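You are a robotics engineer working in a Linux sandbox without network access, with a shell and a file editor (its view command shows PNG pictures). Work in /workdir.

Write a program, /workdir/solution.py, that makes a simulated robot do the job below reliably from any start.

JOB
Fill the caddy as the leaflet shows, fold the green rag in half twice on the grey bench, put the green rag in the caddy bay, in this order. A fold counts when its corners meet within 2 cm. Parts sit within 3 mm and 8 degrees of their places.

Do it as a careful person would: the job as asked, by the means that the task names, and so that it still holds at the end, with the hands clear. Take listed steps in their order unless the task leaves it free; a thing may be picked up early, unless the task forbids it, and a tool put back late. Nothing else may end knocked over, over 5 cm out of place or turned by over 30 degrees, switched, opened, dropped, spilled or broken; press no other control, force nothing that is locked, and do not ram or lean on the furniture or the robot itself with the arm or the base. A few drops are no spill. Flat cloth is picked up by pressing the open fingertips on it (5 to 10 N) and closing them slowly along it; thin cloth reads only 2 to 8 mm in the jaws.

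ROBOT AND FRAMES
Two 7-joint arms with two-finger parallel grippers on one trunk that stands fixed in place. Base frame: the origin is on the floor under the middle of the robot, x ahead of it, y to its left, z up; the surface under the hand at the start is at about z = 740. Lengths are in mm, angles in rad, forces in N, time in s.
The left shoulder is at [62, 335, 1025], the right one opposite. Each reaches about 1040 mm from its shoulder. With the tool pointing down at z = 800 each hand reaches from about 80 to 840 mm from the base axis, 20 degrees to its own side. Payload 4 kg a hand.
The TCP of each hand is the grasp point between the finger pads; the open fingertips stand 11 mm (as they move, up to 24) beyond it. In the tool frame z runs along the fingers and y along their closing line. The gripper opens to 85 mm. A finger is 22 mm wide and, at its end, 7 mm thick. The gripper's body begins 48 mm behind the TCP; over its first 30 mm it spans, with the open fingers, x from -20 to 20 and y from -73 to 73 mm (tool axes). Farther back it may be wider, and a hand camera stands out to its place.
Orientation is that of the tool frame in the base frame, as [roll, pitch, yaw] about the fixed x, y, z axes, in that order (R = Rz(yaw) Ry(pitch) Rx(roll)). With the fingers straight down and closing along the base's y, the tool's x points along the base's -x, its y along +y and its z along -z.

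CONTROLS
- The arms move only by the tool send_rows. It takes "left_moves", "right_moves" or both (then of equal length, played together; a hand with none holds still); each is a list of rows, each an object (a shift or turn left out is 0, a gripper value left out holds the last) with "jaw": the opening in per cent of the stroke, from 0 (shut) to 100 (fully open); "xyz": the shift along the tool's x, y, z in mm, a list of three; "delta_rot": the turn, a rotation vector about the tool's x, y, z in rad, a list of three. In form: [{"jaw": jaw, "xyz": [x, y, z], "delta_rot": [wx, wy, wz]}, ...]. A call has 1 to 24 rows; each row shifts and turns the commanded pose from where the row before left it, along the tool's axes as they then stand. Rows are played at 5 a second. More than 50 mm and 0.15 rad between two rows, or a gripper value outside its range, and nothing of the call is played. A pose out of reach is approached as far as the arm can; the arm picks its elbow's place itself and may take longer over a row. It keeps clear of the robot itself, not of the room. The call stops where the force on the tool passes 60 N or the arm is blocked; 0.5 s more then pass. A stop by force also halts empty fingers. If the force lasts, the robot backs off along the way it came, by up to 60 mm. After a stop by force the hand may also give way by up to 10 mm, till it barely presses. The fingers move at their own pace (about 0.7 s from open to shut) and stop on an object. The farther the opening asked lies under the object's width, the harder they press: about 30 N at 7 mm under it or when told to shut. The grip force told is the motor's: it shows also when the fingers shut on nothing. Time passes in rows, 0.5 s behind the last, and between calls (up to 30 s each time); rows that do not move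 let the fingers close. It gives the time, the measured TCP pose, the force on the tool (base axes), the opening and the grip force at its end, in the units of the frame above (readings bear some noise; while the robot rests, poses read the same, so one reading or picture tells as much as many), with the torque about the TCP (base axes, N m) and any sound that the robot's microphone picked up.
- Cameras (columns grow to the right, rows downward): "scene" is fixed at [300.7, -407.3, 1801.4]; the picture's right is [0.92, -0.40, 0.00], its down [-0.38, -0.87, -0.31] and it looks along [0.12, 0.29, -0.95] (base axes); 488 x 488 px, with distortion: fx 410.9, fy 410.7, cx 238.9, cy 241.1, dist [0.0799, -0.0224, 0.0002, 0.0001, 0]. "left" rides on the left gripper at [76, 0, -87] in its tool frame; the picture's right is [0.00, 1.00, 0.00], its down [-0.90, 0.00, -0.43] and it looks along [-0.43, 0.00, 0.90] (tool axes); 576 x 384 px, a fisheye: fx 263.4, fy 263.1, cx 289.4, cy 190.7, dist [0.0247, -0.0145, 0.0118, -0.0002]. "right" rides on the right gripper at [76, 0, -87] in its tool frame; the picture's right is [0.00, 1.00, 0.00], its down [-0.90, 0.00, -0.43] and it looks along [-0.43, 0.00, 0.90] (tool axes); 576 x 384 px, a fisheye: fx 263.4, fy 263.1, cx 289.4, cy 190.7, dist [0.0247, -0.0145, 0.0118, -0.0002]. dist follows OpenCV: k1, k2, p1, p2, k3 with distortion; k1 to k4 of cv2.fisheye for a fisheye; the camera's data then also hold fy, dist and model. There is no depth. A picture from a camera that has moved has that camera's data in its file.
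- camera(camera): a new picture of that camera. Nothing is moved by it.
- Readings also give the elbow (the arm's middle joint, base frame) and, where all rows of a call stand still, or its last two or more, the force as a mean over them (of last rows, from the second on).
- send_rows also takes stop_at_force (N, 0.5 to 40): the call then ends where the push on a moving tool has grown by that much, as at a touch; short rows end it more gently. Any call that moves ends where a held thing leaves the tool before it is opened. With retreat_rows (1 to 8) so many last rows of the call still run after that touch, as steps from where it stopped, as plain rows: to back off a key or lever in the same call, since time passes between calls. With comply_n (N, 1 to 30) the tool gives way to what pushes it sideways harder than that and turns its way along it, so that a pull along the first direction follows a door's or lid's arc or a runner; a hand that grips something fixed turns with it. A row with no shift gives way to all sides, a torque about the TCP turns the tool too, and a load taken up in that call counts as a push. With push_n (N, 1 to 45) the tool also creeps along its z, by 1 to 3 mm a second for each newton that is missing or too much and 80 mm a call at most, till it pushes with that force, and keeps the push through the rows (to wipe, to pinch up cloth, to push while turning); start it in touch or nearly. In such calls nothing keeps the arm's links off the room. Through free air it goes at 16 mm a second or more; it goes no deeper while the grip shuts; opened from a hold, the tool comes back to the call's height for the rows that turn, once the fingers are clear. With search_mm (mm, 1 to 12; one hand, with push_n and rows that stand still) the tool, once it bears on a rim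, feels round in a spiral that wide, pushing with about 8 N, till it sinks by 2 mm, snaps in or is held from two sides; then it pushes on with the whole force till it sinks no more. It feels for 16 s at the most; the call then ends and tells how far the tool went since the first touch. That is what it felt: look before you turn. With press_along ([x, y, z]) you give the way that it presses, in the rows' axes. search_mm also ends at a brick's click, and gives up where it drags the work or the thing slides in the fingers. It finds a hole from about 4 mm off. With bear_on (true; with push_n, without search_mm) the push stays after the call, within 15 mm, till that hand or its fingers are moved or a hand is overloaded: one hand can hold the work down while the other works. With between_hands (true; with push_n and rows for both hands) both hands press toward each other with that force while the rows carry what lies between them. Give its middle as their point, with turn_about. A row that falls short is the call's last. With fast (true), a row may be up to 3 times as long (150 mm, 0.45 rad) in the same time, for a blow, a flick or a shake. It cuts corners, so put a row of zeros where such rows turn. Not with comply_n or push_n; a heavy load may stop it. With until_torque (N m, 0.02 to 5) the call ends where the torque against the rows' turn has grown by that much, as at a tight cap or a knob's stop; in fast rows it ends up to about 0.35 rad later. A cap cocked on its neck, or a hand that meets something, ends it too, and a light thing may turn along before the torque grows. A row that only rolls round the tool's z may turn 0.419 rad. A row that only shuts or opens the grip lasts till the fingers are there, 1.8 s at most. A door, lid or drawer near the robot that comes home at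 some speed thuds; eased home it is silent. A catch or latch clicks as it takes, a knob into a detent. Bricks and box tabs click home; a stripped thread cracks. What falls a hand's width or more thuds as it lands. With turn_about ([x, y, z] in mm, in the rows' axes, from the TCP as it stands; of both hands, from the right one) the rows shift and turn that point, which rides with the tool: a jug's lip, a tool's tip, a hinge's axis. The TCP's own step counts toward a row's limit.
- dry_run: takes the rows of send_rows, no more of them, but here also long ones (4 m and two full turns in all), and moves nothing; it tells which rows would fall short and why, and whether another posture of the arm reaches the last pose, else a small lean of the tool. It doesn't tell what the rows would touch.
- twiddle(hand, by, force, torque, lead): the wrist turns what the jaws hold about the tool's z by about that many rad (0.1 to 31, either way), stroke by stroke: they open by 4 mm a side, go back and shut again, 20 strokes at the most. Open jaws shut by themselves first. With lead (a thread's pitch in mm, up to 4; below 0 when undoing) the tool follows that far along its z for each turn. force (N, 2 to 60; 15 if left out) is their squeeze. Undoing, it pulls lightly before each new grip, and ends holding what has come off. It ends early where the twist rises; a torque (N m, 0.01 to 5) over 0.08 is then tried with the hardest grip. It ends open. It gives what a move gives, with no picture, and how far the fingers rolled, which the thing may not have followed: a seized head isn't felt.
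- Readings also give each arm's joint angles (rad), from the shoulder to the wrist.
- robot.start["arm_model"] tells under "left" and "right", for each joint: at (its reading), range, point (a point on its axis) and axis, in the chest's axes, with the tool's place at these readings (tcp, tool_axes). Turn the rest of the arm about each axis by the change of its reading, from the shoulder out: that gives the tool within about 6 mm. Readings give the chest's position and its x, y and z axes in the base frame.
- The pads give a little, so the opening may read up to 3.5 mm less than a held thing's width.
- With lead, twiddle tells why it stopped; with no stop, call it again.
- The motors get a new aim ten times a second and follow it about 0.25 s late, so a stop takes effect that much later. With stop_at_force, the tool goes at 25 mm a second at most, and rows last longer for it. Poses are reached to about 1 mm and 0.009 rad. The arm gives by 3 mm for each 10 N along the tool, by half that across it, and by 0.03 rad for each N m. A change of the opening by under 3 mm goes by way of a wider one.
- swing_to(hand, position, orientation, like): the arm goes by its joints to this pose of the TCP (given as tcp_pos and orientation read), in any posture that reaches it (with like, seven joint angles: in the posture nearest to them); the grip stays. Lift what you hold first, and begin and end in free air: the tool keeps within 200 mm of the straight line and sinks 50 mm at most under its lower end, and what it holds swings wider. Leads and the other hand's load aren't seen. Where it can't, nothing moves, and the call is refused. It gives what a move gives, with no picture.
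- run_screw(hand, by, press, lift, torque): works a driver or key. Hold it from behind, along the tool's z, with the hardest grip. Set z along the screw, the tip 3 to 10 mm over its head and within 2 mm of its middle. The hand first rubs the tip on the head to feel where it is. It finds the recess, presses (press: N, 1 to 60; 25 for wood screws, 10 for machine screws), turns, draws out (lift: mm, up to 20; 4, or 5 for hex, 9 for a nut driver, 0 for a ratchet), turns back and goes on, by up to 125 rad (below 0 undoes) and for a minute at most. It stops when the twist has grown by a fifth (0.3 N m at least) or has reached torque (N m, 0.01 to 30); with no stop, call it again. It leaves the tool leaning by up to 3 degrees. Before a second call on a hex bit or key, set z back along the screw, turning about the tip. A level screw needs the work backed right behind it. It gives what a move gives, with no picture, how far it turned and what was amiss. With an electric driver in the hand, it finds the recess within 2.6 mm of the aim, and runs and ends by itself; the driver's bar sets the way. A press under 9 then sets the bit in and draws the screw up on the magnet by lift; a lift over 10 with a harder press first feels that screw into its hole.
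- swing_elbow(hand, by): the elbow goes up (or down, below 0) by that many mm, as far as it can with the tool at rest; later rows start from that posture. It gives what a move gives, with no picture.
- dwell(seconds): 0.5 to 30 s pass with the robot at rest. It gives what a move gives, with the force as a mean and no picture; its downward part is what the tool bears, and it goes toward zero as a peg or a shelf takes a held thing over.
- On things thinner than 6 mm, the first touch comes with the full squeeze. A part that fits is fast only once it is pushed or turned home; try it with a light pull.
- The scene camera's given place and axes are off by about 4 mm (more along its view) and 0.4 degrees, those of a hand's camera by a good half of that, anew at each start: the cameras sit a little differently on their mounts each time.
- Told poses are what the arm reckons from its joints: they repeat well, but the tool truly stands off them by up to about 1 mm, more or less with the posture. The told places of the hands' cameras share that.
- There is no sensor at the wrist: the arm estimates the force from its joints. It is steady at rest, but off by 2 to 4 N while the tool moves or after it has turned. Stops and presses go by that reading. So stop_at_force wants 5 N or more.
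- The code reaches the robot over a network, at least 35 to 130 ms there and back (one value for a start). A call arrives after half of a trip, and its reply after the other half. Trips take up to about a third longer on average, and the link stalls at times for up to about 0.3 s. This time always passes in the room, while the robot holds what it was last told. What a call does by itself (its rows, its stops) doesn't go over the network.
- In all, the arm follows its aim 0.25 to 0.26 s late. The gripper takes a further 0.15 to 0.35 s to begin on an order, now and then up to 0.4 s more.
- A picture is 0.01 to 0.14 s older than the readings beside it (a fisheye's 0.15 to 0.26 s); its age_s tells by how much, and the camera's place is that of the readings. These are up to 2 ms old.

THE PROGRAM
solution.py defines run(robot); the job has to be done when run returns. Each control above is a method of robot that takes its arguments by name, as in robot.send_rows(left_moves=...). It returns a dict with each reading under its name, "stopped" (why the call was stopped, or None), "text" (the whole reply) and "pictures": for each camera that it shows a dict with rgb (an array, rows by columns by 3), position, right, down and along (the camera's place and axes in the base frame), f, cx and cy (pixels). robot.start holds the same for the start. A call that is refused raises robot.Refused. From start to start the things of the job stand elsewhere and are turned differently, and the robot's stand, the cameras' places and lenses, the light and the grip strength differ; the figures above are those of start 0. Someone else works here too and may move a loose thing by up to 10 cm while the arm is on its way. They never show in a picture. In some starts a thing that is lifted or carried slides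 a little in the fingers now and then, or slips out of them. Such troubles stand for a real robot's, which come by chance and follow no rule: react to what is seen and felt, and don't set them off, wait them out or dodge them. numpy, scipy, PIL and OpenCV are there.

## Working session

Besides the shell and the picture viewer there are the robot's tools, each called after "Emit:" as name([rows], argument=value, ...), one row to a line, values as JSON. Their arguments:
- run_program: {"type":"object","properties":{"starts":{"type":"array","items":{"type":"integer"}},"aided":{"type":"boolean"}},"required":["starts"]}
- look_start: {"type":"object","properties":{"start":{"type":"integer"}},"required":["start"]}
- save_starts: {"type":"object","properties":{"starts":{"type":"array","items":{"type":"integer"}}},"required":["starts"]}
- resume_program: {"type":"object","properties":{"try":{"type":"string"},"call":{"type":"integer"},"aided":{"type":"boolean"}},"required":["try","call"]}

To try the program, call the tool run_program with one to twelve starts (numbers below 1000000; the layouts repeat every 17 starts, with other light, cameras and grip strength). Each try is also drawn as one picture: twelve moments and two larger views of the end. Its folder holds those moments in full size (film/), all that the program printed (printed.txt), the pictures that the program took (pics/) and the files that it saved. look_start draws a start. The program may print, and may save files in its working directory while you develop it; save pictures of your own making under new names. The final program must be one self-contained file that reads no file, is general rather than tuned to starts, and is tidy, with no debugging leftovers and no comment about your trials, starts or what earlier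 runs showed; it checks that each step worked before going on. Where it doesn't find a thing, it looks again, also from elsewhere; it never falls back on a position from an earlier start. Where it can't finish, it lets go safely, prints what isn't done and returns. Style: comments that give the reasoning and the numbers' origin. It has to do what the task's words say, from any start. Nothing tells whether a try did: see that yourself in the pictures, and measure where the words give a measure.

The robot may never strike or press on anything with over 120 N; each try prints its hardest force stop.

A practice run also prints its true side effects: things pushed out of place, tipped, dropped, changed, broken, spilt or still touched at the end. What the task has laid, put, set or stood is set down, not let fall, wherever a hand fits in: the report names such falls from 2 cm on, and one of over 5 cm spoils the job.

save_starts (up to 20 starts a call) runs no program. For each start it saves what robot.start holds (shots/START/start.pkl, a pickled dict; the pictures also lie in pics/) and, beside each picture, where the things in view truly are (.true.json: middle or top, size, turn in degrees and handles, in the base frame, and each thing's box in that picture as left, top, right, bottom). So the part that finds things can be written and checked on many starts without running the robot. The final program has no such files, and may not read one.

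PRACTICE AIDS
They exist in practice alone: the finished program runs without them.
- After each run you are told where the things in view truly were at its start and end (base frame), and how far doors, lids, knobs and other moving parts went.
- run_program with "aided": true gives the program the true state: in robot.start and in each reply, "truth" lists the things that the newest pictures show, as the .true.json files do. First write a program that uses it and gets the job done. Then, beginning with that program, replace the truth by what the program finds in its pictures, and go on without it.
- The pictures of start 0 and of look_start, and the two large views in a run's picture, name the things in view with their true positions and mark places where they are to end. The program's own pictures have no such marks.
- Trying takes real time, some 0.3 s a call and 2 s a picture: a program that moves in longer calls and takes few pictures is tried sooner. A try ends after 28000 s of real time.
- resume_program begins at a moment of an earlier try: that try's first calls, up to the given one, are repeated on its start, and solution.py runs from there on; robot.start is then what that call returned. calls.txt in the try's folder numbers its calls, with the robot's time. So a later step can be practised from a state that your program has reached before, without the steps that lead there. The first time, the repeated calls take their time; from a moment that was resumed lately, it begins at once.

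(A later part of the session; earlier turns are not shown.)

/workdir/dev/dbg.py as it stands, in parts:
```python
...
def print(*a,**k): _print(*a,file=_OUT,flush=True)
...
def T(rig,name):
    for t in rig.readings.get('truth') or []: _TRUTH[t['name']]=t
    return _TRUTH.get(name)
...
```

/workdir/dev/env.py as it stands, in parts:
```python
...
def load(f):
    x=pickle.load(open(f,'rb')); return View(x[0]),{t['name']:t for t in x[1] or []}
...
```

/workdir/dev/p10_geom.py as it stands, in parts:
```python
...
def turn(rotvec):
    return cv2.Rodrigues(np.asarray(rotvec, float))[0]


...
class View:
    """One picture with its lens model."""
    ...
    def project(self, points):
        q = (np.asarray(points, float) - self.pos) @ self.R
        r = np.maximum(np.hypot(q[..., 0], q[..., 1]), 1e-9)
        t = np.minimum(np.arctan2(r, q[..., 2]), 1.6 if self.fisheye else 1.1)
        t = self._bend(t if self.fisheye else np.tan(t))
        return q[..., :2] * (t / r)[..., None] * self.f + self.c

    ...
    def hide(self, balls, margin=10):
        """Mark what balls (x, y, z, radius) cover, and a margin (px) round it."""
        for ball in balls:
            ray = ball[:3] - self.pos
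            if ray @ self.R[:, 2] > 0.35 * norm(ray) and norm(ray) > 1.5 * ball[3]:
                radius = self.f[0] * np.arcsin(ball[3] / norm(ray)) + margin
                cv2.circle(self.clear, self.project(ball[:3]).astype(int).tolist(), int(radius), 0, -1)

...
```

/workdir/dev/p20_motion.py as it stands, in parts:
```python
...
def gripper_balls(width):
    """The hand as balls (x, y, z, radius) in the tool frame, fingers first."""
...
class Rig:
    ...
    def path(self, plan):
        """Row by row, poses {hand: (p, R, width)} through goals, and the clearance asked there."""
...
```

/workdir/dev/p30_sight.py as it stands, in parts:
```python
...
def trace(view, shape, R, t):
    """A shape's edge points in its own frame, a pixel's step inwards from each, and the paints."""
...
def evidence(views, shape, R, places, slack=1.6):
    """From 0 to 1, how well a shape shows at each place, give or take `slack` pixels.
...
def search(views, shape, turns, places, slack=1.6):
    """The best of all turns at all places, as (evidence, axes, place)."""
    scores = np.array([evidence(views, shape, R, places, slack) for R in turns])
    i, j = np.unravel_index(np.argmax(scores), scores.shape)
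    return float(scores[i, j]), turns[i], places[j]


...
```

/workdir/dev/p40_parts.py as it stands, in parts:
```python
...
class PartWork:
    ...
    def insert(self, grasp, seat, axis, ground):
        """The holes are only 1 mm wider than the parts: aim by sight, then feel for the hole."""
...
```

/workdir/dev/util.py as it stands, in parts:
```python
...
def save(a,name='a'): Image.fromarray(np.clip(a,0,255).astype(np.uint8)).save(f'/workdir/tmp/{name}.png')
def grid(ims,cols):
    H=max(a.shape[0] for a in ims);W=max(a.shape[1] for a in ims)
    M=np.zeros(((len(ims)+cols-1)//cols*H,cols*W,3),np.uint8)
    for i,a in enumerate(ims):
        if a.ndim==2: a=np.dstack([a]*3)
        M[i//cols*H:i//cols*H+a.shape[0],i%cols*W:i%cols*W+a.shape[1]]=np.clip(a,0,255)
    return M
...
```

```bash
cd /workdir/dev; cat p38_site.py p40_parts.py; cat dbg.py dbg_parts.py t_parts.py var.sh mk.sh
```

```text
# ---------------------------------------------------------------- the site

class Site:
    """The bench and what stands on it, as the hands' cameras find them."""

    def __init__(self, rig):
        self.rig, self.solids = rig, rig.room.solids
        self.filled = []
        for hand in rig.hands:
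            self.go_home(hand)
        left, right = rig.left.look(), rig.right.look()
        self.find_bench(left, right)
        self.find_caddy([right])
        views = self.overview()
        self.find_leaflet(views)
        self.calibrate(rig.right, [right] + views)
        self.go_home(rig.right, -450)
        self.calibrate(rig.left, [left])
        self.go_home(rig.left)
        self.find_bench(left, right)

    def go_home(self, hand, y=None):
        """High over the bench's middle, elbow up and the camera facing ahead."""
        y = (300 if hand is self.rig.left else -300) if y is None else y
        hand.travel(hand.tip_at(np.array([450.0, y, 1060.0]), 0.0), jaw=Hand.STROKE)
        q = hand.posture(hand.p, hand.R)
        if q is not None and np.abs(q - hand.q).max() > 0.8:
            self.rig.call("swing_to", hand=hand.name, position=hand.p.tolist(),
                          orientation=hand.read("orientation").tolist(), like=q.tolist())

    def find_bench(self, left, right):
        """Each edge is sought outwards from under the hands."""
        self.front = 440 - bench_edge(left, np.array([440, 80, BENCH]), -AHEAD, 300 * LEFT)
        self.left = 300 + bench_edge(left, np.array([self.front + 15, 300, BENCH]), LEFT, 200 * AHEAD)
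        self.wall = -480 - bench_edge(right, np.array([self.front + 15, -480, BENCH]), -LEFT, 280 * AHEAD)
        # The bench is 830 mm deep; a table as high adjoins it from 245 mm behind its front.
        self.solids.update({
            "bench": [Box([self.front + 415, (self.left + self.wall) / 2, BENCH - 40],
                          [830, self.left - self.wall, 40])],
            "next table": [Box([self.front + 645, self.left + 405, BENCH - 40], [800, 800, 40])],
            "wall": [Box([700, self.wall - 50, 0], [2000, 100, 2500])]})

    def set_caddy(self, R, t):
        self.caddy = Caddy(R, t)
        self.solids.update(self.caddy.solids())

    def find_caddy(self, views):
        seen, R, t = hunt(views, Caddy.shape(self.filled), np.array([self.front + 220, -100, 0]), (190, 330),
                          np.arange(60) * np.pi / 30)
        if seen < 0.45:
            raise Trouble("the caddy is not in view")
        self.set_caddy(R, t)

    def track_caddy(self, view):
        """Follow the caddy's small shifts; tells whether it is still there."""
        seen, R, t = settle([view], Caddy.shape(self.filled), self.caddy.R, self.caddy.t)
        if seen > 0.4:
            self.set_caddy(R, t)
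        return seen > 0.4

    def overview(self):
        """Four views of the bench's right half; the last ones also show the leaflet's foot."""
        places = ((110, self.caddy.t[1] - 170), (110, self.wall + 180), (310, self.wall + 180),
                  (340, self.caddy.t[1] - 130))
        return [self.rig.right.view(np.array([self.front + x, y, BENCH]), 410, (0.0, 0.7, -0.7))
                for x, y in places]

    def find_leaflet(self, views):
        seen, R, t = hunt(views, leaflet_shape(), np.array([self.front + 400, -200, 0]), (160, 300),
                          np.linspace(-0.7, 0.7, 23))
        if seen < 0.4:
            raise Trouble("the leaflet is not in view")
        leaning = R @ axes_along(LEAFLET_UP)
        self.solids["leaflet"] = [Box(t + 20 * leaning[:, 0], [40, 420, 297], leaning),
                                  Box(t + 120 * R[:, 0], [150, 420, 100], R)]

    def calibrate(self, hand, views):
        """Find how a camera sits on its mount: only then do all its views of the caddy agree.

        The views turn and shift, as turning about one point would leave the camera's roll open.
        """
        for distance, side, y in ((300, -1.4, 40), (220, 1.4, -40)):
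            target = self.caddy.point(-100, y, Caddy.DECK)
            views = views + [hand.view(target, distance, hand.bearing(target) + side * np.array([1, 0.6, 0]))]
        R, t = self.caddy.R, self.caddy.t

        def pose(x):
            for view in views:
                view.remount(x[3:])
            return turn(UP * x[2]) @ R, t + [x[0], x[1], 0]

        # The task tells the mounts' errors: some 2 mm, more along the view, and 0.25 degrees.
        x = fit(views, Caddy.shape(), pose, np.array([10, 10, 0.1, 3, 3, 5, 0.004, 0.004, 0.004]),
                (7, 5, 3, 2))
        hand.mount = x[3:]
        self.set_caddy(*pose(x))

    def note(self, part):
        """Enter a part, as it now stands, among the obstacles."""
        self.solids[part.name] = [] if part.foot is None else part.solids()

    def find_parts(self, parts):
        """Find parts anew; the grey bottle comes last, as its cap is like the others'."""
        def allowed(points):
            taken = [solid.distance(points) < 4 for name in SHAPES if name != part.name
                     for solid in self.solids.get(name, [])]
            return ((self.solids["bench"][0].distance(points * [1, 1, 0] + BENCH * UP) < 25)
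                    & (points[..., 0] < self.front + 560) & ~np.any(taken, axis=0))

        views = self.overview()
        for part in parts:
            self.solids.pop(part.name, None)
        for part in sorted(parts, key=lambda part: part.name == "grey bottle"):
            part.find(views, allowed)
            self.note(part)
            if part.name == "brush" and part.foot is not None and "board" not in self.solids:
                self.find_board(views, part.foot)
        return views

    def find_board(self, views, socket):
        """The brush starts in a socket near the middle of the bottle board."""
        seen, R, t = hunt(views, board_shape(), socket, 15, np.arange(30) * np.pi / 30)
        self.solids["board"] = [Box(t, [190, 130, Part.BOARD], R)] * (seen > 0.4)
        self.solids["socket"] = [Rod(socket, UP, 18, 10)]

    def free_spots(self, near):
        """Bare places on the bench to set a part down, the nearest first."""
        spots = lattice(np.array([self.front + 260, self.wall + 330, BENCH]), (215, 240), 30)
        others = [solid for name, solids in self.solids.items() if name != "bench" for solid in solids]
        spots = spots[np.min([solid.distance(spots + 5 * UP) for solid in others], axis=0) > 48]
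        return spots[np.argsort(np.linalg.norm(spots - near, axis=1))]


# ------------------------------------------------------- filling the caddy

class Grasp:
    """A way to hold a part across its axis.

    The tool leans by `lean` from the axis, and its fingertips stand `depth`
    beyond the axis point `height` above the foot.
    """

    def __init__(self, part, height, depth, lean):
        self.part, self.height, self.depth, self.lean = part, height, depth, lean
        self.width = 2 * part.shape.radius

    def pose(self, foot, axis, side):
        R = axes_along(axis) @ tool_down(side, self.lean)
        return foot + self.height * axis + (self.depth - finger_length(self.width)) * R[:, 2], R

    def lowest(self, foot, axis, side):
        """Height of the lowest corner of the opened fingertips."""
        R = self.pose(foot, axis, side)[1]
        return (foot[2] + self.height * axis[2] + self.depth * R[2, 2]
                - np.abs(R[2, :2]) @ [11, self.width / 2 + 15])


class PartWork:
    """Puts the parts into their holes with the right hand."""

    # Where the pads meet each part's axis: on its full width, and clear of the 18 mm deep holes.
    HEIGHTS = {"bottle": 37.0, "brush": 90.0, "cup": 39.0, "jar": 33.0}
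    PLAY = 16.0  # the fingers open so much wider than the part
    SIDES = np.arange(24) * np.pi / 12

    def __init__(self, rig, site):
        self.rig, self.site, self.hand = rig, site, rig.right
        self.parts = [Part(name) for name in SHAPES]
        self.held = None  # foot and axis of the held part in the tool frame

    # -- planning

    def room_at(self, grasp, foot, axis, side):
        """A mark for a pose of the hand: its clearance there and just above, or -inf."""
        hand, (p, R) = self.hand, grasp.pose(foot, axis, side)
        lifts = (0, 35, 80)
        ease = min(hand.ease(p + z * UP, R) for z in lifts)
        if ease < 0.08:
            return -np.inf
        gap = min(self.rig.gap({hand: (p + z * UP, R, grasp.width + self.PLAY)},
                               [grasp.part.name, "bench", "deck"])[0] for z in lifts)
        body = hand.balls(p, R, grasp.width)[40:]  # the fingertips are kept up by their depth
        return min(gap, self.rig.room.gap(body, [grasp.part.name])[0], 14) + 3 * min(ease, 0.5)

    def best_side(self, grasp, foot, axis, ground):
        """The roomiest side for a grasp whose fingertips stay above a ground, as (mark, side)."""
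        sides = [side for side in angle_of(axis) + self.SIDES if grasp.lowest(foot, axis, side) > ground]
        return max([(-np.inf, 0.0)] + [(self.room_at(grasp, foot, axis, side), side) for side in sides])

    def choose(self, part, height, leans, places):
        """The first grasp with good room at the part and at one of the places, else the roomiest.

        A place is (foot, axis, height of its ground). Gives the grasp, its side and the place.
        """
        ground = part.foot[2] - part.shape.radius * norm(part.axis[:2]) + 1
        best = (1.5, None)
        for lean, depth in itertools.product(leans, (11, 7, 3)):
            grasp = Grasp(part, height, depth, lean)
            mark, side = self.best_side(grasp, part.foot, part.axis, ground)
            for place in places:
                if mark > best[0]:
                    both = min(mark, self.best_side(grasp, *place)[0])
                    best = (both, (grasp, side, place)) if both > best[0] else best
                if best[0] > 7:
                    return best[1]
        return best[1]

    def plan(self, part):
        """Straight into the hole if the part stands; else it is first stood up on the bench.

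        If the arm cannot do that as the part lies, it is laid down pointing away from the arm.
        """
        caddy, height = self.site.caddy, self.HEIGHTS[part.name.split()[-1]]
        leans = sorted(np.arange(-1.65, 1.7, 0.15), key=abs)
        choice = None
        if part.tilt < 0.06 or part.name == "brush":
            mouth = caddy.hole(part.name)
            seat = at_height(mouth, BENCH + Caddy.FLOOR)
            choice = self.choose(part, height, leans, [(seat, UP, mouth[2] + 3)])
            if choice:
                return (*choice, True)
        spots, height = self.site.free_spots(part.foot), min(height, 0.6 * part.shape.height)
        spots = spots[np.linalg.norm(spots - part.foot, axis=1) > 60 * (part.tilt < 0.06)][:40:4]
        if part.name != "brush":
            choice = self.choose(part, height, leans[:15], [(spot, UP, BENCH + 3) for spot in spots])
        if not choice and part.tilt > 1:
            spots = self.site.free_spots(np.array([520, -400, BENCH]))[:40:4]
            ways = [heading(self.hand.bearing(spot) + side) for spot in spots for side in (1.2, -1.2)]
            places = [(spot + part.shape.radius * UP - part.shape.height / 2 * way, way, BENCH + 1)
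                      for spot, way in zip(np.repeat(spots, 2, axis=0), ways)]
            choice = self.choose(part, height, leans[::-1][:12], places)
        if not choice:
            raise Trouble(f"the hand finds no room to move the {part.name}")
        return (*choice, False)

    # -- moves

    def creep(self, p, R, step, force=6.0):
        """Go straight to a pose in short rows; tells whether a touch ended that."""
        return bool(self.hand.go(Goal(p, R, speed=5 * step), touching=list(self.site.solids),
                                 stop_at_force=force))

    def put_at(self, p, R):
        """A short move, with what it misses made up for: poses are reached to only 1 mm."""
        for _ in range(2):
            if norm(p - self.hand.p) > 0.3:
                self.hand.go(Goal(p, R, speed=70), touching=list(self.site.solids))

    def check(self, part):
        """Measure a part again from close by."""
        slack = [4, 4, 0.01, 1e-4, 1e-4] if part.tilt < 0.06 else [2, 2, 2, 0.04, 0.04]
        seen, foot, axis = part.refine([self.hand.look()], part.foot, axes_along(part.axis), slack, (9, 5, 3))
        if seen < 0.25:
            raise Trouble(f"the {part.name} is not where it was")
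        part.foot, part.axis = foot, axis

    def pick(self, grasp, side):
        hand, part = self.hand, grasp.part
        p, R = grasp.pose(part.foot, part.axis, side)
        top = max(part.foot[2], part.foot[2] + part.shape.height * part.axis[2]) + part.shape.radius
        above = top + 5 - grasp.lowest(part.foot, part.axis, side)
        hand.travel(Goal(p + above * UP, R), jaw=grasp.width + self.PLAY)
        self.check(part)
        p, R = grasp.pose(part.foot, part.axis, side)
        self.put_at(p + above * UP, R)
        if self.creep(p, R, 5) and norm(hand.p - p) > 4:
            raise Trouble(f"the fingers met something beside the {part.name}")
        self.check(part)
        self.put_at(*grasp.pose(part.foot, part.axis, side))
        hand.grip(0)
        if abs(hand.width - grasp.width + 1.5) > 3.5:
            raise Trouble(f"the fingers missed the {part.name}")
        # The jaws have centred the part and set it square to themselves.
        flat = np.array([1, 0, 1])
        point = (part.foot + grasp.height * part.axis - hand.p) @ hand.R * flat
        axis = unit(part.axis @ hand.R * flat)
        self.hold(grasp, point - grasp.height * axis, axis)
        self.site.solids.pop(part.name)
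        hand.go(Goal(hand.p + 28 * UP, speed=50), touching=["bench", "board", "socket", "bay", "deck"])

    def hold(self, grasp, foot, axis):
        self.held, shape = (foot, axis), grasp.part.shape
        heights = np.linspace(shape.radius, shape.height - shape.radius, 6)
        self.hand.load = np.column_stack([foot + heights[:, None] * axis, np.full(6, 1.2 * shape.radius)])

    def carrying(self, grasp, foot, axis, side):
        """The hand's pose that brings the part, as it really is held, to a place."""
        R = grasp.pose(foot, axis, side)[1]
        R = turn(np.cross(R @ self.held[1], axis)) @ R
        return foot - R @ self.held[0], R

    def check_held(self, grasp, view):
        """Measure how the part sits in the fingers: it may have slid or swung between the pads."""
        hand, part = self.hand, grasp.part
        axis = hand.R @ self.held[1]
        axes = np.column_stack([np.cross(hand.R[:, 1], axis), hand.R[:, 1], axis])
        seen, foot, axis = part.refine([view], hand.p + hand.R @ self.held[0], axes,
                                       [0.5, 0.5, 2, 0.002, 0.01], (12, 7, 4, 2.5))
        if abs(hand.width - grasp.width + 1.5) > 4:
            raise Trouble(f"the {part.name} has slipped")
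        self.hold(grasp, (foot - hand.p) @ hand.R, axis @ hand.R)

    def release(self, grasp, part):
        hand = self.hand
        part.foot, part.axis = hand.p + hand.R @ self.held[0], hand.R @ self.held[1]
        hand.grip(grasp.width + self.PLAY - 4)
        self.held, hand.load = None, np.empty((0, 4))
        top = part.foot[2] + part.shape.height * max(part.axis[2], 0) + part.shape.radius
        hand.go(Goal(hand.p + (top + 15 - hand.tip[2]) * UP, speed=70), touching=list(self.site.solids))
        self.site.note(part)

    def set_down(self, grasp, foot, axis, ground):
        side = self.best_side(grasp, foot, axis, ground)[1]
        self.hand.travel(Goal(*self.carrying(grasp, foot + 35 * UP, axis, side)))
        self.check_held(grasp, self.hand.look())
        self.put_at(*self.carrying(grasp, foot + 9 * UP, axis, side))
        self.creep(*self.carrying(grasp, foot - 5 * UP, axis, side), 1.2, 5.0)
        self.release(grasp, grasp.part)

    def insert(self, grasp, seat, axis, ground):
        """The holes are only 1 mm wider than the parts: aim by sight, then feel for the hole."""
        hand, site, part = self.hand, self.site, grasp.part
        side = self.best_side(grasp, seat, axis, ground)[1]

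        def over(height):
            return self.carrying(grasp, site.caddy.hole(part.name) + height * UP, UP, side)

        def sunk():
            return site.caddy.hole(part.name)[2] - (hand.p + hand.R @ self.held[0])[2]

        hand.travel(Goal(*over(30)))
        view = hand.look()
        if not site.track_caddy(view):
            raise Trouble("the caddy is not where it was")
        self.check_held(grasp, view)
        self.put_at(*over(4))
        depth = Caddy.DECK - Caddy.FLOOR
        if self.creep(*over(-depth - 5), 1.5, 5.0) and sunk() < depth - 4:
            self.rig.send({hand: [{}] * 3}, push_n=10, search_mm=4, press_along=(-UP @ hand.R).tolist())
        if sunk() < depth - 4:
            raise Trouble(f"the {part.name} does not go into its hole")
        self.release(grasp, part)

    def fill(self):
        self.site.find_parts(self.parts)
        for part in self.parts:
            for attempt in range(4):
                grasp, side, place, final = self.plan(part)
                self.pick(grasp, side)
                if final:
                    self.insert(grasp, *place)
                    self.site.filled.append(part.name)
                    break
                self.set_down(grasp, *place)
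                self.site.find_parts([part])


# ---- development hooks (not part of the final program)
import time as _time, pickle as _pickle, json as _json, traceback as _tb
_T0=_time.time()
np.set_printoptions(precision=1,suppress=True,linewidth=200)
_N=[0]; _K=[0]; _TRUTH={}
_oldcall=Rig.call
_LOG=open('log.jsonl','w'); _OUT=open('out.txt','w'); _print=print
def print(*a,**k): _print(*a,file=_OUT,flush=True)
def _call(self,control,**a):
    _N[0]+=1
    rep=_oldcall(self,control,**a)
    for t in rep.get('truth') or []: _TRUTH[t['name']]=t
    if rep.get('stopped') and 'as was asked' not in rep['stopped']: print(f'  !{_N[0]} STOP',rep['stopped'][:160])
    if control=='send_rows':
        extra=[k+': '+str(v) for k,v in rep.items() if not k.startswith(('head pan','left_','right_','chest','truth','pictures','text','stopped','clock')) and 'joints allow' not in k and not k.startswith(('stop','hardest'))]
        if extra: print(f'  !{_N[0]}',[e.replace('approached as far as the arm can','').replace('(1 is at the shoulder)','')[:200] for e in extra])
    rec={k:v for k,v in rep.items() if k not in('pictures','text')}
    rec['n']=_N[0]; rec['control']=control; rec['real']=round(_time.time()-_T0,1)
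    rec['args']={k:v for k,v in a.items() if not k.endswith('_moves')}
    if control=='camera':
        _K[0]+=1; _pickle.dump((rep['pictures'][a['camera']],rep.get('truth'),{k:v for k,v in rep.items() if k.startswith(('left_','right_'))}),open(f"v{_K[0]:03d}_{_N[0]}{a['camera'][0]}.pkl",'wb'))
    _LOG.write(_json.dumps(rec,default=str)+'\n'); _LOG.flush()
    return rep
Rig.call=_call
def T(rig,name):
    for t in rig.readings.get('truth') or []: _TRUTH[t['name']]=t
    return _TRUTH.get(name)
def note(rig,*a): print(f"[{_N[0]} v{_K[0]} t={rig.readings['clock']:.0f}]",*a)
def corners(rig):
    t=T(rig,'green rag'); return np.array(t['own_corners']) if t else None
def spread4(rig):
    c=corners(rig); d=np.linalg.norm(c[:,None,:2]-c[None,:,:2],axis=2); o=np.argsort(c[:,2]); r=(c-c.mean(0)).round().astype(int)
    return f"max {d.max():.0f} x {r[:,0].tolist()} y {r[:,1].tolist()} z {(c[:,2]-740).astype(int).tolist()}"
def hook(cls,name,after=None,before=None):
    old=getattr(cls,name)
    def new(self,*a,**k):
        if before: before(self,*a,**k)
        r=old(self,*a,**k)
        if after: after(self,r,*a,**k)
        return r
    setattr(cls,name,new)
TN=dict(zip(SHAPES,['grey dropper bottle','brown dropper bottle','orange dropper bottle','red stippling brush','white rinsing cup','yellow pigment jar']))
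def _r(v,k=1): return str(np.round(v,k).tolist()).replace(', ',',')
def _err(rig,part):
    t=T(rig,TN[part.name]); return f"{_r(part.middle-t['centre'],0)} tilt {np.degrees(part.tilt):.0f}/{t['tilt']}" if t and part.foot is not None else 'none'
def _cad(s):
    t=T(s.rig,'paint caddy'); return t and f"cad {_r((s.caddy.t-t['centre'])[:2])} {np.degrees(s.caddy.yaw)-t['yaw']:.1f}"
hook(Site,'__init__',lambda s,r,rig: note(rig,'site',s.front,s.left,s.wall,_cad(s),_r(rig.right.mount*[1,1,1,300,300,300])))
hook(Site,'find_parts',lambda s,r,parts: note(s.rig,'found',*[p.name[:3]+' '+_err(s.rig,p) for p in parts]))
hook(PartWork,'plan',lambda s,r,part: note(s.rig,'plan',part.name,f'lean {r[0].lean:.2f} d{r[0].depth} side {wrap(r[1]):.1f}',r[3] or (_r(r[2][0],0),_r(r[2][1]))))
_SEEN=[]
hook(Part,'refine',lambda s,r,*a,**k: _SEEN.append(r[0]))
hook(PartWork,'check',lambda s,r,part: note(s.rig,f' check {_SEEN[-1]:.2f}',_err(s.rig,part)))
hook(PartWork,'check_held',lambda s,r,g,v: note(s.rig,f' held {_SEEN[-1]:.2f} w{s.hand.width}',_r(s._h[0]),'>',_r(s.held[0]),_r(np.degrees(s.held[1]-s._h[1])[:2]),_cad(s.site)),lambda s,*a: setattr(s,'_h',s.held))
def _foot(s): return _r(s.hand.p+s.hand.R@s.held[0]-s.site.caddy.hole(s._part.name))
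hook(PartWork,'pick',before=lambda s,g,side: setattr(s,'_part',g.part))
hook(PartWork,'creep',lambda s,r,*a,**k: s.held and note(s.rig,' creep',r,_foot(s),_r(s.hand.force,0)))
hook(PartWork,'release',lambda s,r,g,p: note(s.rig,' released',_err(s.rig,p),T(s.rig,TN[p.name])['foot_top_z'][0],T(s.rig,'paint caddy')['centre'][:2]),lambda s,*a: note(s.rig,' at',_foot(s),_r(s.hand.force,0)))
def run(robot):
    rig=Rig(robot)
    try:
        site=Site(rig); w=PartWork(rig,site); w.fill(); site.go_home(rig.right); rig.right.look()
    except Trouble as e: note(rig,'TROUBLE',e)
    except Exception: print(_tb.format_exc()[-900:])
cd /workdir/dev; echo "VAR=$1" > var.py; shift; ./mk.sh p10_geom.py p20_motion.py dbg.py arm.py var.py "$@"
#!/bin/bash
cd /workdir/dev; cat "$@" > ../solution.py; python3 -c "import ast;ast.parse(open('/workdir/solution.py').read())"
```

```bash
cd /workdir/dev; ./var.sh "[0]" p30_sight.py p35_things.py p38_site.py p40_parts.py dbg_parts.py t_parts.py; cat arm.py; ls /workdir/runs | tail -5
```

```text
ARM={'left': {'at': [0.32934, 0.61488, -0.38083, 0.92276, 0.21572, 1.63625, 2.50909], 'range': [[-3.05433, 3.05433], [-2.19911, 2.19911], [-3.05433, 3.05433], [0.03491, 2.53073], [-3.05433, 3.05433], [-2.04204, 2.04204], [-3.05433, 3.05433]], 'point': [[60.0, 330.0, -128.4], [61.7, 335.1, 0.0], [178.7, 301.9, 171.8], [289.8, 257.6, 345.0], [454.0, 130.0, 360.2], [539.2, 67.5, 367.2], [539.1, 67.2, 199.7]], 'axis': [[0.0, 0.0, -1.0], [0.3234, 0.9463, 0.0], [0.5459, -0.1866, 0.8168], [0.5875, 0.7803, -0.2145], [0.8057, -0.5886, 0.066], [0.5899, 0.8075, -0.0008], [0.0, -0.001, -1.0]], 'slides': [False, False, False, False, False, False, False], 'tcp': [539.1, 67.0, 57.7], 'tool_axes': [[-1.0, -0.0016, 0.0], [-0.0016, 1.0, -0.001], [0.0, -0.001, -1.0]]}, 'right':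 {'at': [0.41609, 0.55519, 0.97232, 1.46852, -0.46234, 1.35909, -2.55795], 'range': [[-3.05433, 3.05433], [-2.19911, 2.19911], [-3.05433, 3.05433], [0.03491, 2.53073], [-3.05433, 3.05433], [-2.04204, 2.04204], [-3.05433, 3.05433]], 'point': [[60.0, -330.0, -128.4], [62.2, -334.9, 0.0], [166.2, -295.9, 178.8], [270.3, -246.0, 354.8], [443.2, -353.0, 308.5], [529.8, -409.8, 286.4], [530.2, -409.6, 119.0]], 'axis': [[0.0, 0.0, 1.0], [-0.4042, 0.9147, 0.0], [-0.4821, -0.213, -0.8498], [0.4145, 0.7991, -0.4355], [-0.817, 0.5375, 0.2086], [0.5497, 0.8353, 0.0008], [-0.0018, 0.0002, 1.0]], 'slides': [False, False, False, False, False, False, False], 'tcp': [530.5, -409.7, -23.1], 'tool_axes': [[-1.0, -0.0016, -0.0018], [-0.0016, 1.0, -0.0002], [0.0018, -0.0002, -1.0]]}}
039_start29
039_start30
039_start31
039_start32
039_start33
```

Emit:
run_program(starts=[17,21,29], aided=true)

```text
start 17: the program ran to its end; ended at 228 s after 128 calls; force stops 0; side effects: caddy brush is still touched; picture: runs/040_start17/film.png
truly, at the start (base frame, mm): paint caddy middle [492.0, -81.0, 757.0], turned -95.0 degrees; orange dropper bottle middle [410.0, -421.0, 787.0], turned -20.0 degrees; brown dropper bottle middle [363.0, -315.0, 779.0], turned 171.0 degrees; grey dropper bottle middle [343.0, -450.0, 779.0], turned -26.0 degrees; yellow pigment jar middle [598.0, -497.0, 761.0], turned -53.0 degrees; white rinsing cup middle [408.0, -501.0, 772.0], turned 14.0 degrees; red stippling brush middle [460.0, -385.0, 818.0], turned -90.0 degrees; green rag middle [520.0, 229.0, 759.0], its own corners [[514.0, 293.0, 763.0], [443.0, 257.0, 745.0], [611.0, 113.0, 741.0], [623.0, 260.0, 741.0]], 35% lying open; grey bench top [725.0, -20.0, 740.0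], turned -90.0 degrees; caddy bay top [487.0, -143.0, 746.0], turned -95.0 degrees; bottle board middle [465.0, -385.0, 753.0], turned -90.0 degrees; paint caddy leaflet middle [811.0, -142.0, 873.0], turned -83.0 degrees
truly, at the end (base frame, mm): paint caddy middle [492.0, -82.0, 757.0], turned -95.0 degrees; orange dropper bottle middle [438.0, 59.0, 785.0], turned 70.0 degrees; brown dropper bottle middle [494.0, 53.0, 777.0], turned -96.0 degrees; grey dropper bottle middle [570.0, 48.0, 785.0], turned 109.0 degrees; yellow pigment jar middle [598.0, -497.0, 761.0], turned -53.0 degrees; white rinsing cup middle [408.0, -501.0, 772.0], turned 14.0 degrees; red stippling brush middle [491.0, -27.0, 834.0], turned 6.0 degrees; green rag middle [520.0, 229.0, 759.0], its own corners [[514.0, 293.0, 763.0], [443.0, 257.0, 745.0], [611.0, 113.0, 741.0], [623.0, 260.0, 741.0]], 35% lying open; grey bench top [725.0, -20.0, 740.0], turned -90.0 degrees; caddy bay top [486.0, -144.0, 746.0], turned -95.0 degrees; paint caddy leaflet middle [811.0, -142.0, 873.0], turned -83.0 degrees; bottle board middle [465.0, -384.0, 753.0], turned -90.0 degrees

start 21: the program ran to its end; ended at 89 s after 49 calls; force stops 0; side effects: none; picture: runs/040_start21/film.png
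truly, at the start (base frame, mm): paint caddy middle [414.0, -33.0, 757.0], turned 79.0 degrees; orange dropper bottle middle [464.0, -411.0, 779.0], turned 81.0 degrees; brown dropper bottle middle [418.0, -601.0, 779.0], turned -125.0 degrees; grey dropper bottle middle [543.0, -604.0, 779.0], turned 169.0 degrees; yellow pigment jar middle [254.0, -303.0, 758.0], turned 90.0 degrees; white rinsing cup middle [488.0, -343.0, 768.0], turned -117.0 degrees; red stippling brush middle [358.0, -353.0, 818.0], turned -87.0 degrees; green rag middle [429.0, 209.0, 768.0], its own corners [[410.0, 240.0, 741.0], [353.0, 148.0, 742.0], [389.0, 221.0, 813.0], [519.0, 241.0, 742.0]], 20% lying open; grey bench top [625.0, -20.0, 740.0], turned -90.0 degrees; caddy bay top [426.0, 28.0, 746.0], turned 79.0 degrees; paint caddy leaflet middle [701.0, -119.0, 873.0], turned -96.0 degrees; bottle board middle [363.0, -353.0, 753.0], turned -87.0 degrees
truly, at the end (base frame, mm): paint caddy middle [414.0, -33.0, 757.0], turned 79.0 degrees; orange dropper bottle middle [464.0, -411.0, 779.0], turned 81.0 degrees; brown dropper bottle middle [418.0, -601.0, 779.0], turned -125.0 degrees; grey dropper bottle middle [543.0, -604.0, 779.0], turned 169.0 degrees; yellow pigment jar middle [254.0, -303.0, 758.0], turned 90.0 degrees; white rinsing cup middle [488.0, -343.0, 768.0], turned -117.0 degrees; red stippling brush middle [358.0, -353.0, 818.0], turned -87.0 degrees; green rag middle [429.0, 209.0, 768.0], its own corners [[410.0, 240.0, 741.0], [353.0, 148.0, 742.0], [389.0, 221.0, 813.0], [519.0, 241.0, 742.0]], 20% lying open; grey bench top [625.0, -20.0, 740.0], turned -90.0 degrees; caddy bay top [426.0, 28.0, 746.0], turned 79.0 degrees; paint caddy leaflet middle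 [701.0, -119.0, 873.0], turned -96.0 degrees; bottle board middle [363.0, -353.0, 753.0], turned -87.0 degrees

start 29: the program ran to its end; ended at 70 s after 37 calls; force stops 0; side effects: none; picture: runs/040_start29/film.png
truly, at the start (base frame, mm): paint caddy middle [489.0, -94.0, 757.0], turned 72.0 degrees; orange dropper bottle middle [444.0, -558.0, 779.0], turned -46.0 degrees; brown dropper bottle middle [427.0, -359.0, 787.0], turned 166.0 degrees; grey dropper bottle middle [579.0, -421.0, 752.0], turned -98.0 degrees; yellow pigment jar middle [354.0, -342.0, 761.0], turned -113.0 degrees; white rinsing cup middle [654.0, -600.0, 768.0], turned 24.0 degrees; red stippling brush middle [469.0, -410.0, 818.0], turned -94.0 degrees; green rag middle [503.0, 232.0, 765.0], its own corners [[511.0, 268.0, 762.0], [406.0, 253.0, 744.0], [456.0, 277.0, 788.0], [608.0, 265.0, 741.0]], 21% lying open; caddy bay top [508.0, -35.0, 746.0], turned 72.0 degrees; bottle board middle [474.0, -410.0, 753.0], turned -94.0 degrees; paint caddy leaflet middle [779.0, -157.0, 873.0], turned -92.0 degrees
truly, at the end (base frame, mm): paint caddy middle [489.0, -94.0, 757.0], turned 72.0 degrees; orange dropper bottle middle [444.0, -558.0, 779.0], turned -46.0 degrees; brown dropper bottle middle [427.0, -359.0, 787.0], turned 166.0 degrees; grey dropper bottle middle [579.0, -421.0, 752.0], turned -98.0 degrees; yellow pigment jar middle [354.0, -342.0, 761.0], turned -113.0 degrees; white rinsing cup middle [654.0, -600.0, 768.0], turned 24.0 degrees; red stippling brush middle [469.0, -410.0, 818.0], turned -94.0 degrees; green rag middle [503.0, 232.0, 765.0], its own corners [[511.0, 268.0, 762.0], [406.0, 253.0, 744.0], [456.0, 277.0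, 788.0], [608.0, 265.0, 741.0]], 21% lying open; grey bench top [725.0, -70.0, 740.0], turned -90.0 degrees; caddy bay top [508.0, -35.0, 746.0], turned 72.0 degrees; bottle board middle [474.0, -410.0, 753.0], turned -94.0 degrees; paint caddy leaflet middle [779.0, -157.0, 873.0], turned -92.0 degrees
```

```bash
cd /workdir/runs; for s in 17 21 29; do echo == $s; cat 040_start$s/out.txt; done
```

```text
== 17
[37 v10 t=72] site 304 603 -632 cad [0.6,-0.7] 0.1 [-2.5,1.0,-1.1,1.9,-1.5,0.9]
[49 v14 t=86] found gre [1.0,1.0,0.0] tilt 0/0 bro [-1.0,0.0,0.0] tilt 0/0 ora [1.0,1.0,0.0] tilt 0/0 bru [-0.0,1.0,0.0] tilt 0/0 cup [0.0,1.0,-1.0] tilt 14/13 jar [0.0,1.0,-0.0] tilt 0/0
[49 v14 t=86] plan grey bottle lean -0.00 d11 side -2.6 True
[53 v15 t=99]  check 0.48 [0.0,0.0,0.0] tilt 0/0
[58 v16 t=105]  check 0.52 [1.0,1.0,-0.0] tilt 0/0
[65 v17 t=115]  held 0.45 w24.5 [-0.6,0.0,49.4] > [-0.9,-0.0,49.1] [-0.1,-0.0] cad [-0.1,-0.1] -0.2
[68 v17 t=122]  creep True [0.2,0.4,-17.5] [1.0,-0.0,0.0]
[68 v17 t=122]  at [0.2,0.4,-17.5] [1.0,-0.0,0.0]
[70 v17 t=125]  released [-1.0,-0.0,1.0] tilt 0/0 746.0 [492.0, -81.0]
[70 v17 t=125] plan brown bottle lean -0.00 d11 side -2.4 True
[73 v18 t=130]  check 0.69 [0.0,-0.0,-0.0] tilt 0/0
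[78 v19 t=137]  check 0.54 [0.0,-0.0,0.0] tilt 0/0
[85 v20 t=146]  held 0.48 w24.8 [0.4,0.0,49.3] > [-7.3,1.0,80.4] [-18.9,0.0] cad [-0.3,-0.3] -0.1
[88 v20 t=153]  creep False [0.0,-0.2,-23.3] [1.0,-1.0,1.0]
[88 v20 t=153]  at [0.0,-0.2,-23.3] [1.0,-1.0,1.0]
[90 v20 t=155]  released [26.0,-1.0,4.0] tilt 0/89 759.0 [492.0, -81.0]
[90 v20 t=155] plan orange bottle lean -0.00 d11 side -1.8 True
[93 v21 t=162]  check 0.66 [0.0,0.0,-0.0] tilt 0/0
[98 v22 t=168]  check 0.38 [0.0,0.0,-0.0] tilt 0/0
[105 v23 t=178]  held 0.46 w24.8 [0.1,0.0,49.6] > [0.2,-0.0,49.0] [-0.3,0.0] cad [-0.1,0.1] -0.1
[107 v23 t=183]  creep True [0.3,-0.4,-17.3] [-1.0,1.0,1.0]
[107 v23 t=183]  at [0.3,-0.4,-17.3] [-1.0,1.0,1.0]
[109 v23 t=186]  released [0.0,0.0,1.0] tilt 0/0 746.0 [492.0, -81.0]
[109 v23 t=186] plan brush lean -0.00 d11 side -1.8 True
[112 v24 t=191]  check 0.69 [0.0,0.0,1.0] tilt 0/0
[117 v25 t=198]  check 0.68 [0.0,0.0,0.0] tilt 0/0
[124 v26 t=206]  held 0.52 w9.1 [-0.7,0.0,103.4] > [6.6,-0.2,106.5] [-5.9,0.0] cad [0.1,-0.1] -0.1
[127 v26 t=211]  creep True [-0.1,-0.4,-3.5] [-0.0,-0.0,0.0]
  !128 ['the right tool went since the first touch: [-3.4, -1.3, -2.1]']
[128 v26 t=228] TROUBLE the brush does not go into its hole
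== 21
[37 v10 t=75] site 205 603 -644 cad [0.3,-0.5] 0.2 [-0.1,0.1,-0.5,-0.1,0.1,-0.4]
[49 v14 t=89] found gre [0.0,-0.0,0.0] tilt 0/0 bro [-0.0,0.0,0.0] tilt 0/0 ora [0.0,1.0,0.0] tilt 0/0 bru [0.0,-0.0,0.0] tilt 0/0 cup [-0.0,0.0,0.0] tilt 0/0 jar [1.0,-1.0,3.0] tilt 15/90
[49 v14 t=89] plan grey bottle lean 0.30 d11 side 1.0 True
[49 v14 t=89] TROUBLE the right hand finds no way to [ 545. -601.  861.]
== 29
  !37 ['left hand out of reach, : row 4 (row 4: joint 4 at its end ; short by 5.0 mm and 0.0 rad)']
[37 v10 t=70] TROUBLE a move fell short
```

```bash
cd /workdir/tmp; cat vv.py; cat ../dev/env.py ../dev/util.py ../dev/data.py ../dev/fake.py; python3 vv.py 3 040_start17:17,20,23,26,19,25
```

```text
import sys; sys.path.insert(0,'/workdir/dev')
from env import *
ims=[]
for a in sys.argv[2:]:
    run,ks=a.split(':')
    for k in ks.split(','):
        f=glob.glob(f'/workdir/runs/{run}/v{int(k):03d}_*.pkl')[0]
        v,t=load(f); im=cv2.resize(v.rgb,None,fx=.66,fy=.66,interpolation=cv2.INTER_AREA)
        ims.append(label(im.copy(),run[4:]+' '+os.path.basename(f)))
save(grid(ims,int(sys.argv[1])))
import sys; sys.path.insert(0,'/workdir/dev')
from util import *
import contextlib, time
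for _f in sorted(glob.glob('/workdir/dev/p[2-9]?_*.py')): exec(compile(open(_f).read(),_f,'exec'))
np.set_printoptions(precision=1,suppress=True,linewidth=220)
def load(f):
    x=pickle.load(open(f,'rb')); return View(x[0]),{t['name']:t for t in x[1] or []}
class Fake:
    class Refused(Exception): pass
    def __init__(s,k=0): s.start=start(k)
import sys,json,pickle,glob,os
sys.path.insert(0,'/workdir/dev')
from p10_geom import *
from PIL import Image
def loadpic(path):
    path=path.replace('.png','').replace('.json','')
    d=json.load(open(path+'.json')); d['rgb']=np.array(Image.open(path+'.png').convert('RGB')); return d
def start(s): return pickle.load(open(f'/workdir/shots/{s}/start.pkl','rb'))
def truth(s):
    th={}
    for c in ['scene','left','right']:
        for t in json.load(open(f'/workdir/shots/{s}/pics/000_{c}.true.json'))['things']: th[t['name']]=t
    return th
def save(a,name='a'): Image.fromarray(np.clip(a,0,255).astype(np.uint8)).save(f'/workdir/tmp/{name}.png')
def grid(ims,cols):
    H=max(a.shape[0] for a in ims);W=max(a.shape[1] for a in ims)
    M=np.zeros(((len(ims)+cols-1)//cols*H,cols*W,3),np.uint8)
    for i,a in enumerate(ims):
        if a.ndim==2: a=np.dstack([a]*3)
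        M[i//cols*H:i//cols*H+a.shape[0],i%cols*W:i%cols*W+a.shape[1]]=np.clip(a,0,255)
    return M
def label(a,t,pos=(3,12),col=(255,255,0)):
    cv2.putText(a,str(t),pos,0,0.45,(0,0,0),3);cv2.putText(a,str(t),pos,0,0.45,col,1); return a
def plane(v,o,ex,ey,xs,ys):
    X,Y=np.meshgrid(xs,ys); P=np.asarray(o)+X[...,None]*np.asarray(ex)+Y[...,None]*np.asarray(ey)
    return sample(v.rgb,v.project(P))
from env import *
import re
NAMES=['grey dropper bottle','brown dropper bottle','orange dropper bottle','red stippling brush','white rinsing cup','yellow pigment jar']
STARTS=list(range(17,34))
def rundir(s): return glob.glob(f'/workdir/runs/03[89]_start{s}')[0]
CAL=pickle.load(open('/workdir/tmp/cal.pkl','rb'))
def survey(s,calibrated=True):
    d=rundir(s); out={}
    for l in open(d+'/out.txt'):
        m=re.match(r'\[(\d+) v(\d+) t=\d+\] (.*)',l.strip())
        if not m or m.group(3).startswith(('SKIP','swing')): continue
        f=glob.glob(f'{d}/v{int(m.group(2)):03d}_*.pkl')[0]; x=pickle.load(open(f,'rb')); cal=CAL[s]; m6=(cal[3:9] if f[-5]=='r' else cal[9:])/[1,1,1,300,300,300] if f[-5]!='s' and calibrated else np.zeros(6); v=View(x[0],m6); v.pic=x[0]
        Rt=v.told[1]@np.array([[0,1,0],[-.902,0,-.431],[-.431,0,.902]]); b=gripper_balls(60 if m.group(3) in('edge','rag') else 85); b[:,:3]=v.told[0]+(b[:,:3]-[76,0,-87])@Rt.T; v.hide(b)
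        out.setdefault(m.group(3),[]).append(v)
    return out,pickle.load(open(d+'/truth.pkl','rb'))
import sys,os,pickle,glob,numpy as np
sys.path.insert(0,'/workdir/dev'); import util
from scipy.spatial.transform import Rotation
class FakeRobot:
    """kinematics only; pictures come from a list of saved files"""
    class Refused(Exception): pass
    def __init__(s,ns,k,pics):
        s.ns=ns; s.start=util.start(k); s.truth=[t for t in pickle.load(open('/workdir/tmp/lay.pkl','rb'))[k].values()]; s.start['truth']=s.truth
        s.r={k:v for k,v in s.start.items() if k not in('pictures','arm_model')}; s.pics=list(pics); s.rig=ns['Rig'](s); s.held=2.6
    def out(s,**k): return {**s.r,'stopped':None,'text':'','pictures':{},**k}
    def dwell(s,seconds): s.r['clock']+=seconds; return s.out()
    def swing_to(s,hand,position,orientation,like): s.r[hand+'_joint angles']=like; return s.out()
    def camera(s,camera):
        x=pickle.load(open(s.pics.pop(0) if len(s.pics)>1 else s.pics[0],'rb')); 
        if isinstance(x,tuple): s.r['truth']=x[1]+[t for t in s.truth if t['name'] not in [a['name'] for a in x[1]]]
        return s.out(pictures={camera:x[0] if isinstance(x,tuple) else x})
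    def send_rows(s,stop_at_force=None,fast=False,**a):
        for h in s.rig.hands:
            rows=a.get(h.name+'_moves') or []; n=h.name; assert len(rows)<=24
            if stop_at_force: rows=rows[:2]
            p=np.array(s.r[n+'_tcp_pos']); R=Rotation.from_euler('xyz',s.r[n+'_orientation']).as_matrix(); q=np.array(s.r[n+'_joint angles'])
            for row in rows:
                d=np.array(row.get('xyz',[0,0,0.])); w=np.array(row.get('delta_rot',[0,0,0.])); assert np.linalg.norm(d)<=50*(1+2*fast) and np.linalg.norm(w)<=.15*(1+2*fast),row
                p=p+R@d; R=R@Rotation.from_rotvec(w).as_matrix()
                if 'jaw' in row: assert 0<=row['jaw']<=100; s.r[n+'_gripper_width']=max(row['jaw']*.85,s.held)
            if rows:
                q2=h.posture(p,R); q=q if q2 is None else q2
                s.r.update({n+'_tcp_pos':p.tolist(),n+'_orientation':Rotation.from_matrix(R).as_euler('xyz').tolist(),n+'_joint angles':q.tolist(),n+'_elbow':h.arm.forward(q)[2][3].tolist()})
        s.r['clock']+=.2*max(len(a.get(k) or []) for k in('left_moves','right_moves'))+.5
        return s.out(stopped='as was asked' if stop_at_force else None)
def go(k,pics):
    os.makedirs('/workdir/tmp/fk',exist_ok=True); os.chdir('/workdir/tmp/fk'); ns={}
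    exec(compile(open('/workdir/solution.py').read(),'/workdir/solution.py','exec'),ns)
    ns['run'](FakeRobot(ns,k,[glob.glob('/workdir/runs/'+p+'*')[0] for p in pics])); print(open('out.txt').read())
if __name__=='__main__': go(int(sys.argv[1]),sys.argv[2:])
```

View /workdir/tmp/a.png

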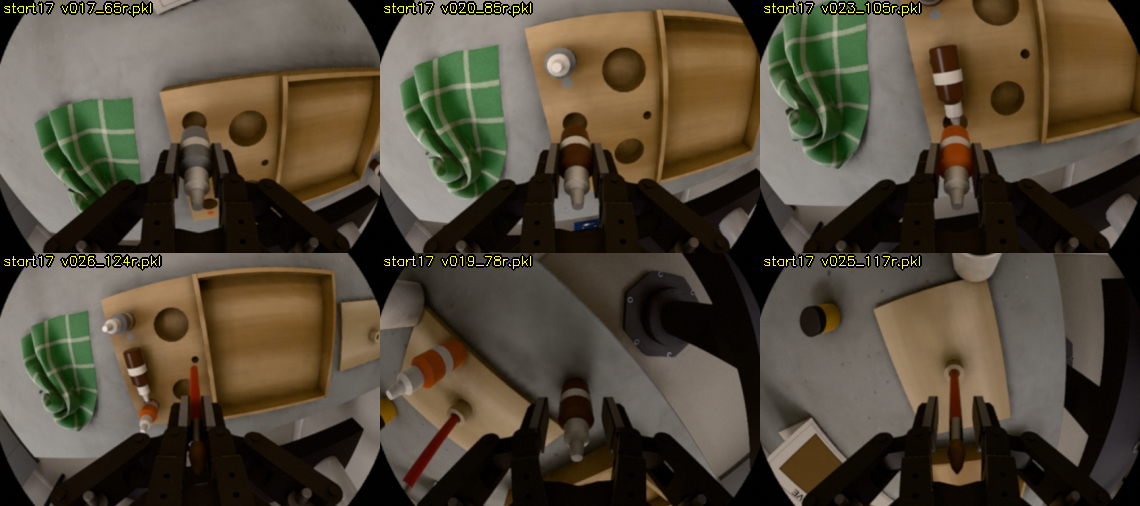

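```bash
cd /workdir/tmp; cat > held.py <<'E'
import sys; sys.path.insert(0,'/workdir/dev')
from env import *
import re
def hv(run,k,margin=4):
    f=glob.glob(f'/workdir/runs/{run}/v{int(k):03d}_*.pkl')[0]; pic,tr,rd=pickle.load(open(f,'rb'))
    m=re.search(r'site .* (\[[^\]]*\])\s*$',[l for l in open(f'/workdir/runs/{run}/out.txt') if ' site ' in l][0]); m6=np.array(eval(m.group(1)))/[1,1,1,300,300,300]
    v=View(pic,m6); p=np.array(rd['right_tcp_pos']); R=Rotation.from_euler('xyz',rd['right_orientation']).as_matrix()
    b=gripper_balls(rd['right_gripper_width']); b[:,:3]=p+b[:,:3]@R.T; v.hide(b,margin)
    return v,p,R,{t['name']:t for t in tr}
def draw(v,shape,R,t,im,z,col):
    pts,steps,pa=trace(v,shape,R,t); px=v.project(t+pts@R.T)
    for q in px: cv2.circle(im,tuple(((q+.5)*z).astype(int).tolist()),1,col,-1)
if __name__=='__main__':
  ims=[]
  for k,name,z0 in ((17,'grey bottle',49.4),(20,'brown bottle',49.3),(23,'orange bottle',49.6),(26,'brush',103.4)):
    v,p,R,tr=hv('040_start17',k); sh=SHAPES[name]
    foot=p+R@[0,0,z0]; axis=-R[:,2]; A=np.column_stack([np.cross(R[:,1],axis),R[:,1],axis])
    g=z0+ 0
    res=[]
    for a in np.arange(-.36,.37,.03):
        Ra=A@turn([0,a,0]); piv=p+R@[0,0,12]; f0=piv+Ra@A.T@(foot-piv)
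        d=np.array([(x,0,z) for x in np.arange(-9,9.1,1.5) for z in np.arange(-24,6.1,1.5)])
        e=evidence([v],sh,Ra,f0+d@A.T)
        res+=[(e[i],a,d[i,0],d[i,2]) for i in range(len(d))]
    res.sort(reverse=True); print(name,'prior',evidence([v],sh,A,foot).round(2).item(),[tuple(np.round(r,2).tolist()) for r in res[:6]])
    z=4; im=cv2.resize(v.rgb*(0.6+0.4*v.clear[...,None]).astype(np.float32),None,fx=z,fy=z,interpolation=cv2.INTER_CUBIC); im=np.clip(im*1.5,0,255).astype(np.uint8).copy()
    draw(v,sh,A,foot,im,z,(0,255,0)); ims.append(im[140*z:345*z,255*z:330*z])
  save(grid(ims,4))
E
OMP_NUM_THREADS=1 python3 held.py; grep -o '"n": 3[5-7].*' /workdir/runs/040_start29/log.jsonl | head; python3 - <<'E'
import json
for l in open('/workdir/runs/040_start29/log.jsonl'):
    r=json.loads(l)
    if r['n']>=33: print(r['n'],r['control'],r.get('left_tcp_pos'),r.get('left_orientation'),r.get('left_joint angles'))
E
```

```text
"n": 35, "control": "dwell", "real": 50.2, "args": {"seconds": 0.5}}
"n": 36, "control": "camera", "real": 51.0, "args": {"camera": "left"}}
"n": 37, "control": "send_rows", "real": 52.8, "args": {}}
33 send_rows [448.7, -227.8, 976.5] [-3.142, -0.005, 0.517] [0.963, 1.084, 0.007, 0.279, 0.0, 1.777, -1.477]
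34 send_rows [449.4, -228.1, 896.0] [3.141, -0.005, 0.513] [0.963, 1.061, 0.003, 0.59, 0.002, 1.492, -1.475]
35 dwell [449.4, -228.1, 896.1] [3.141, -0.005, 0.513] [0.963, 1.059, 0.003, 0.59, 0.002, 1.491, -1.475]
36 camera None None None
37 send_rows [448.7, -227.2, 998.7] [3.138, -0.007, 0.513] [0.963, 1.164, 0.016, 0.026, -0.01, 1.948, -1.473]Traceback (most recent call last):
  File "/workdir/tmp/held.py", line 16, in <module>
    v,p,R,tr=hv('040_start17',k); sh=SHAPES[name]
             ~~^^^^^^^^^^^^^^^^^
  File "/workdir/tmp/held.py", line 7, in hv
    v=View(pic,m6); p=np.array(rd['right_tcp_pos']); R=Rotation.from_euler('xyz',rd['right_orientation']).as_matrix()
                               ~~^^^^^^^^^^^^^^^^^
KeyError: 'right_tcp_pos'
```

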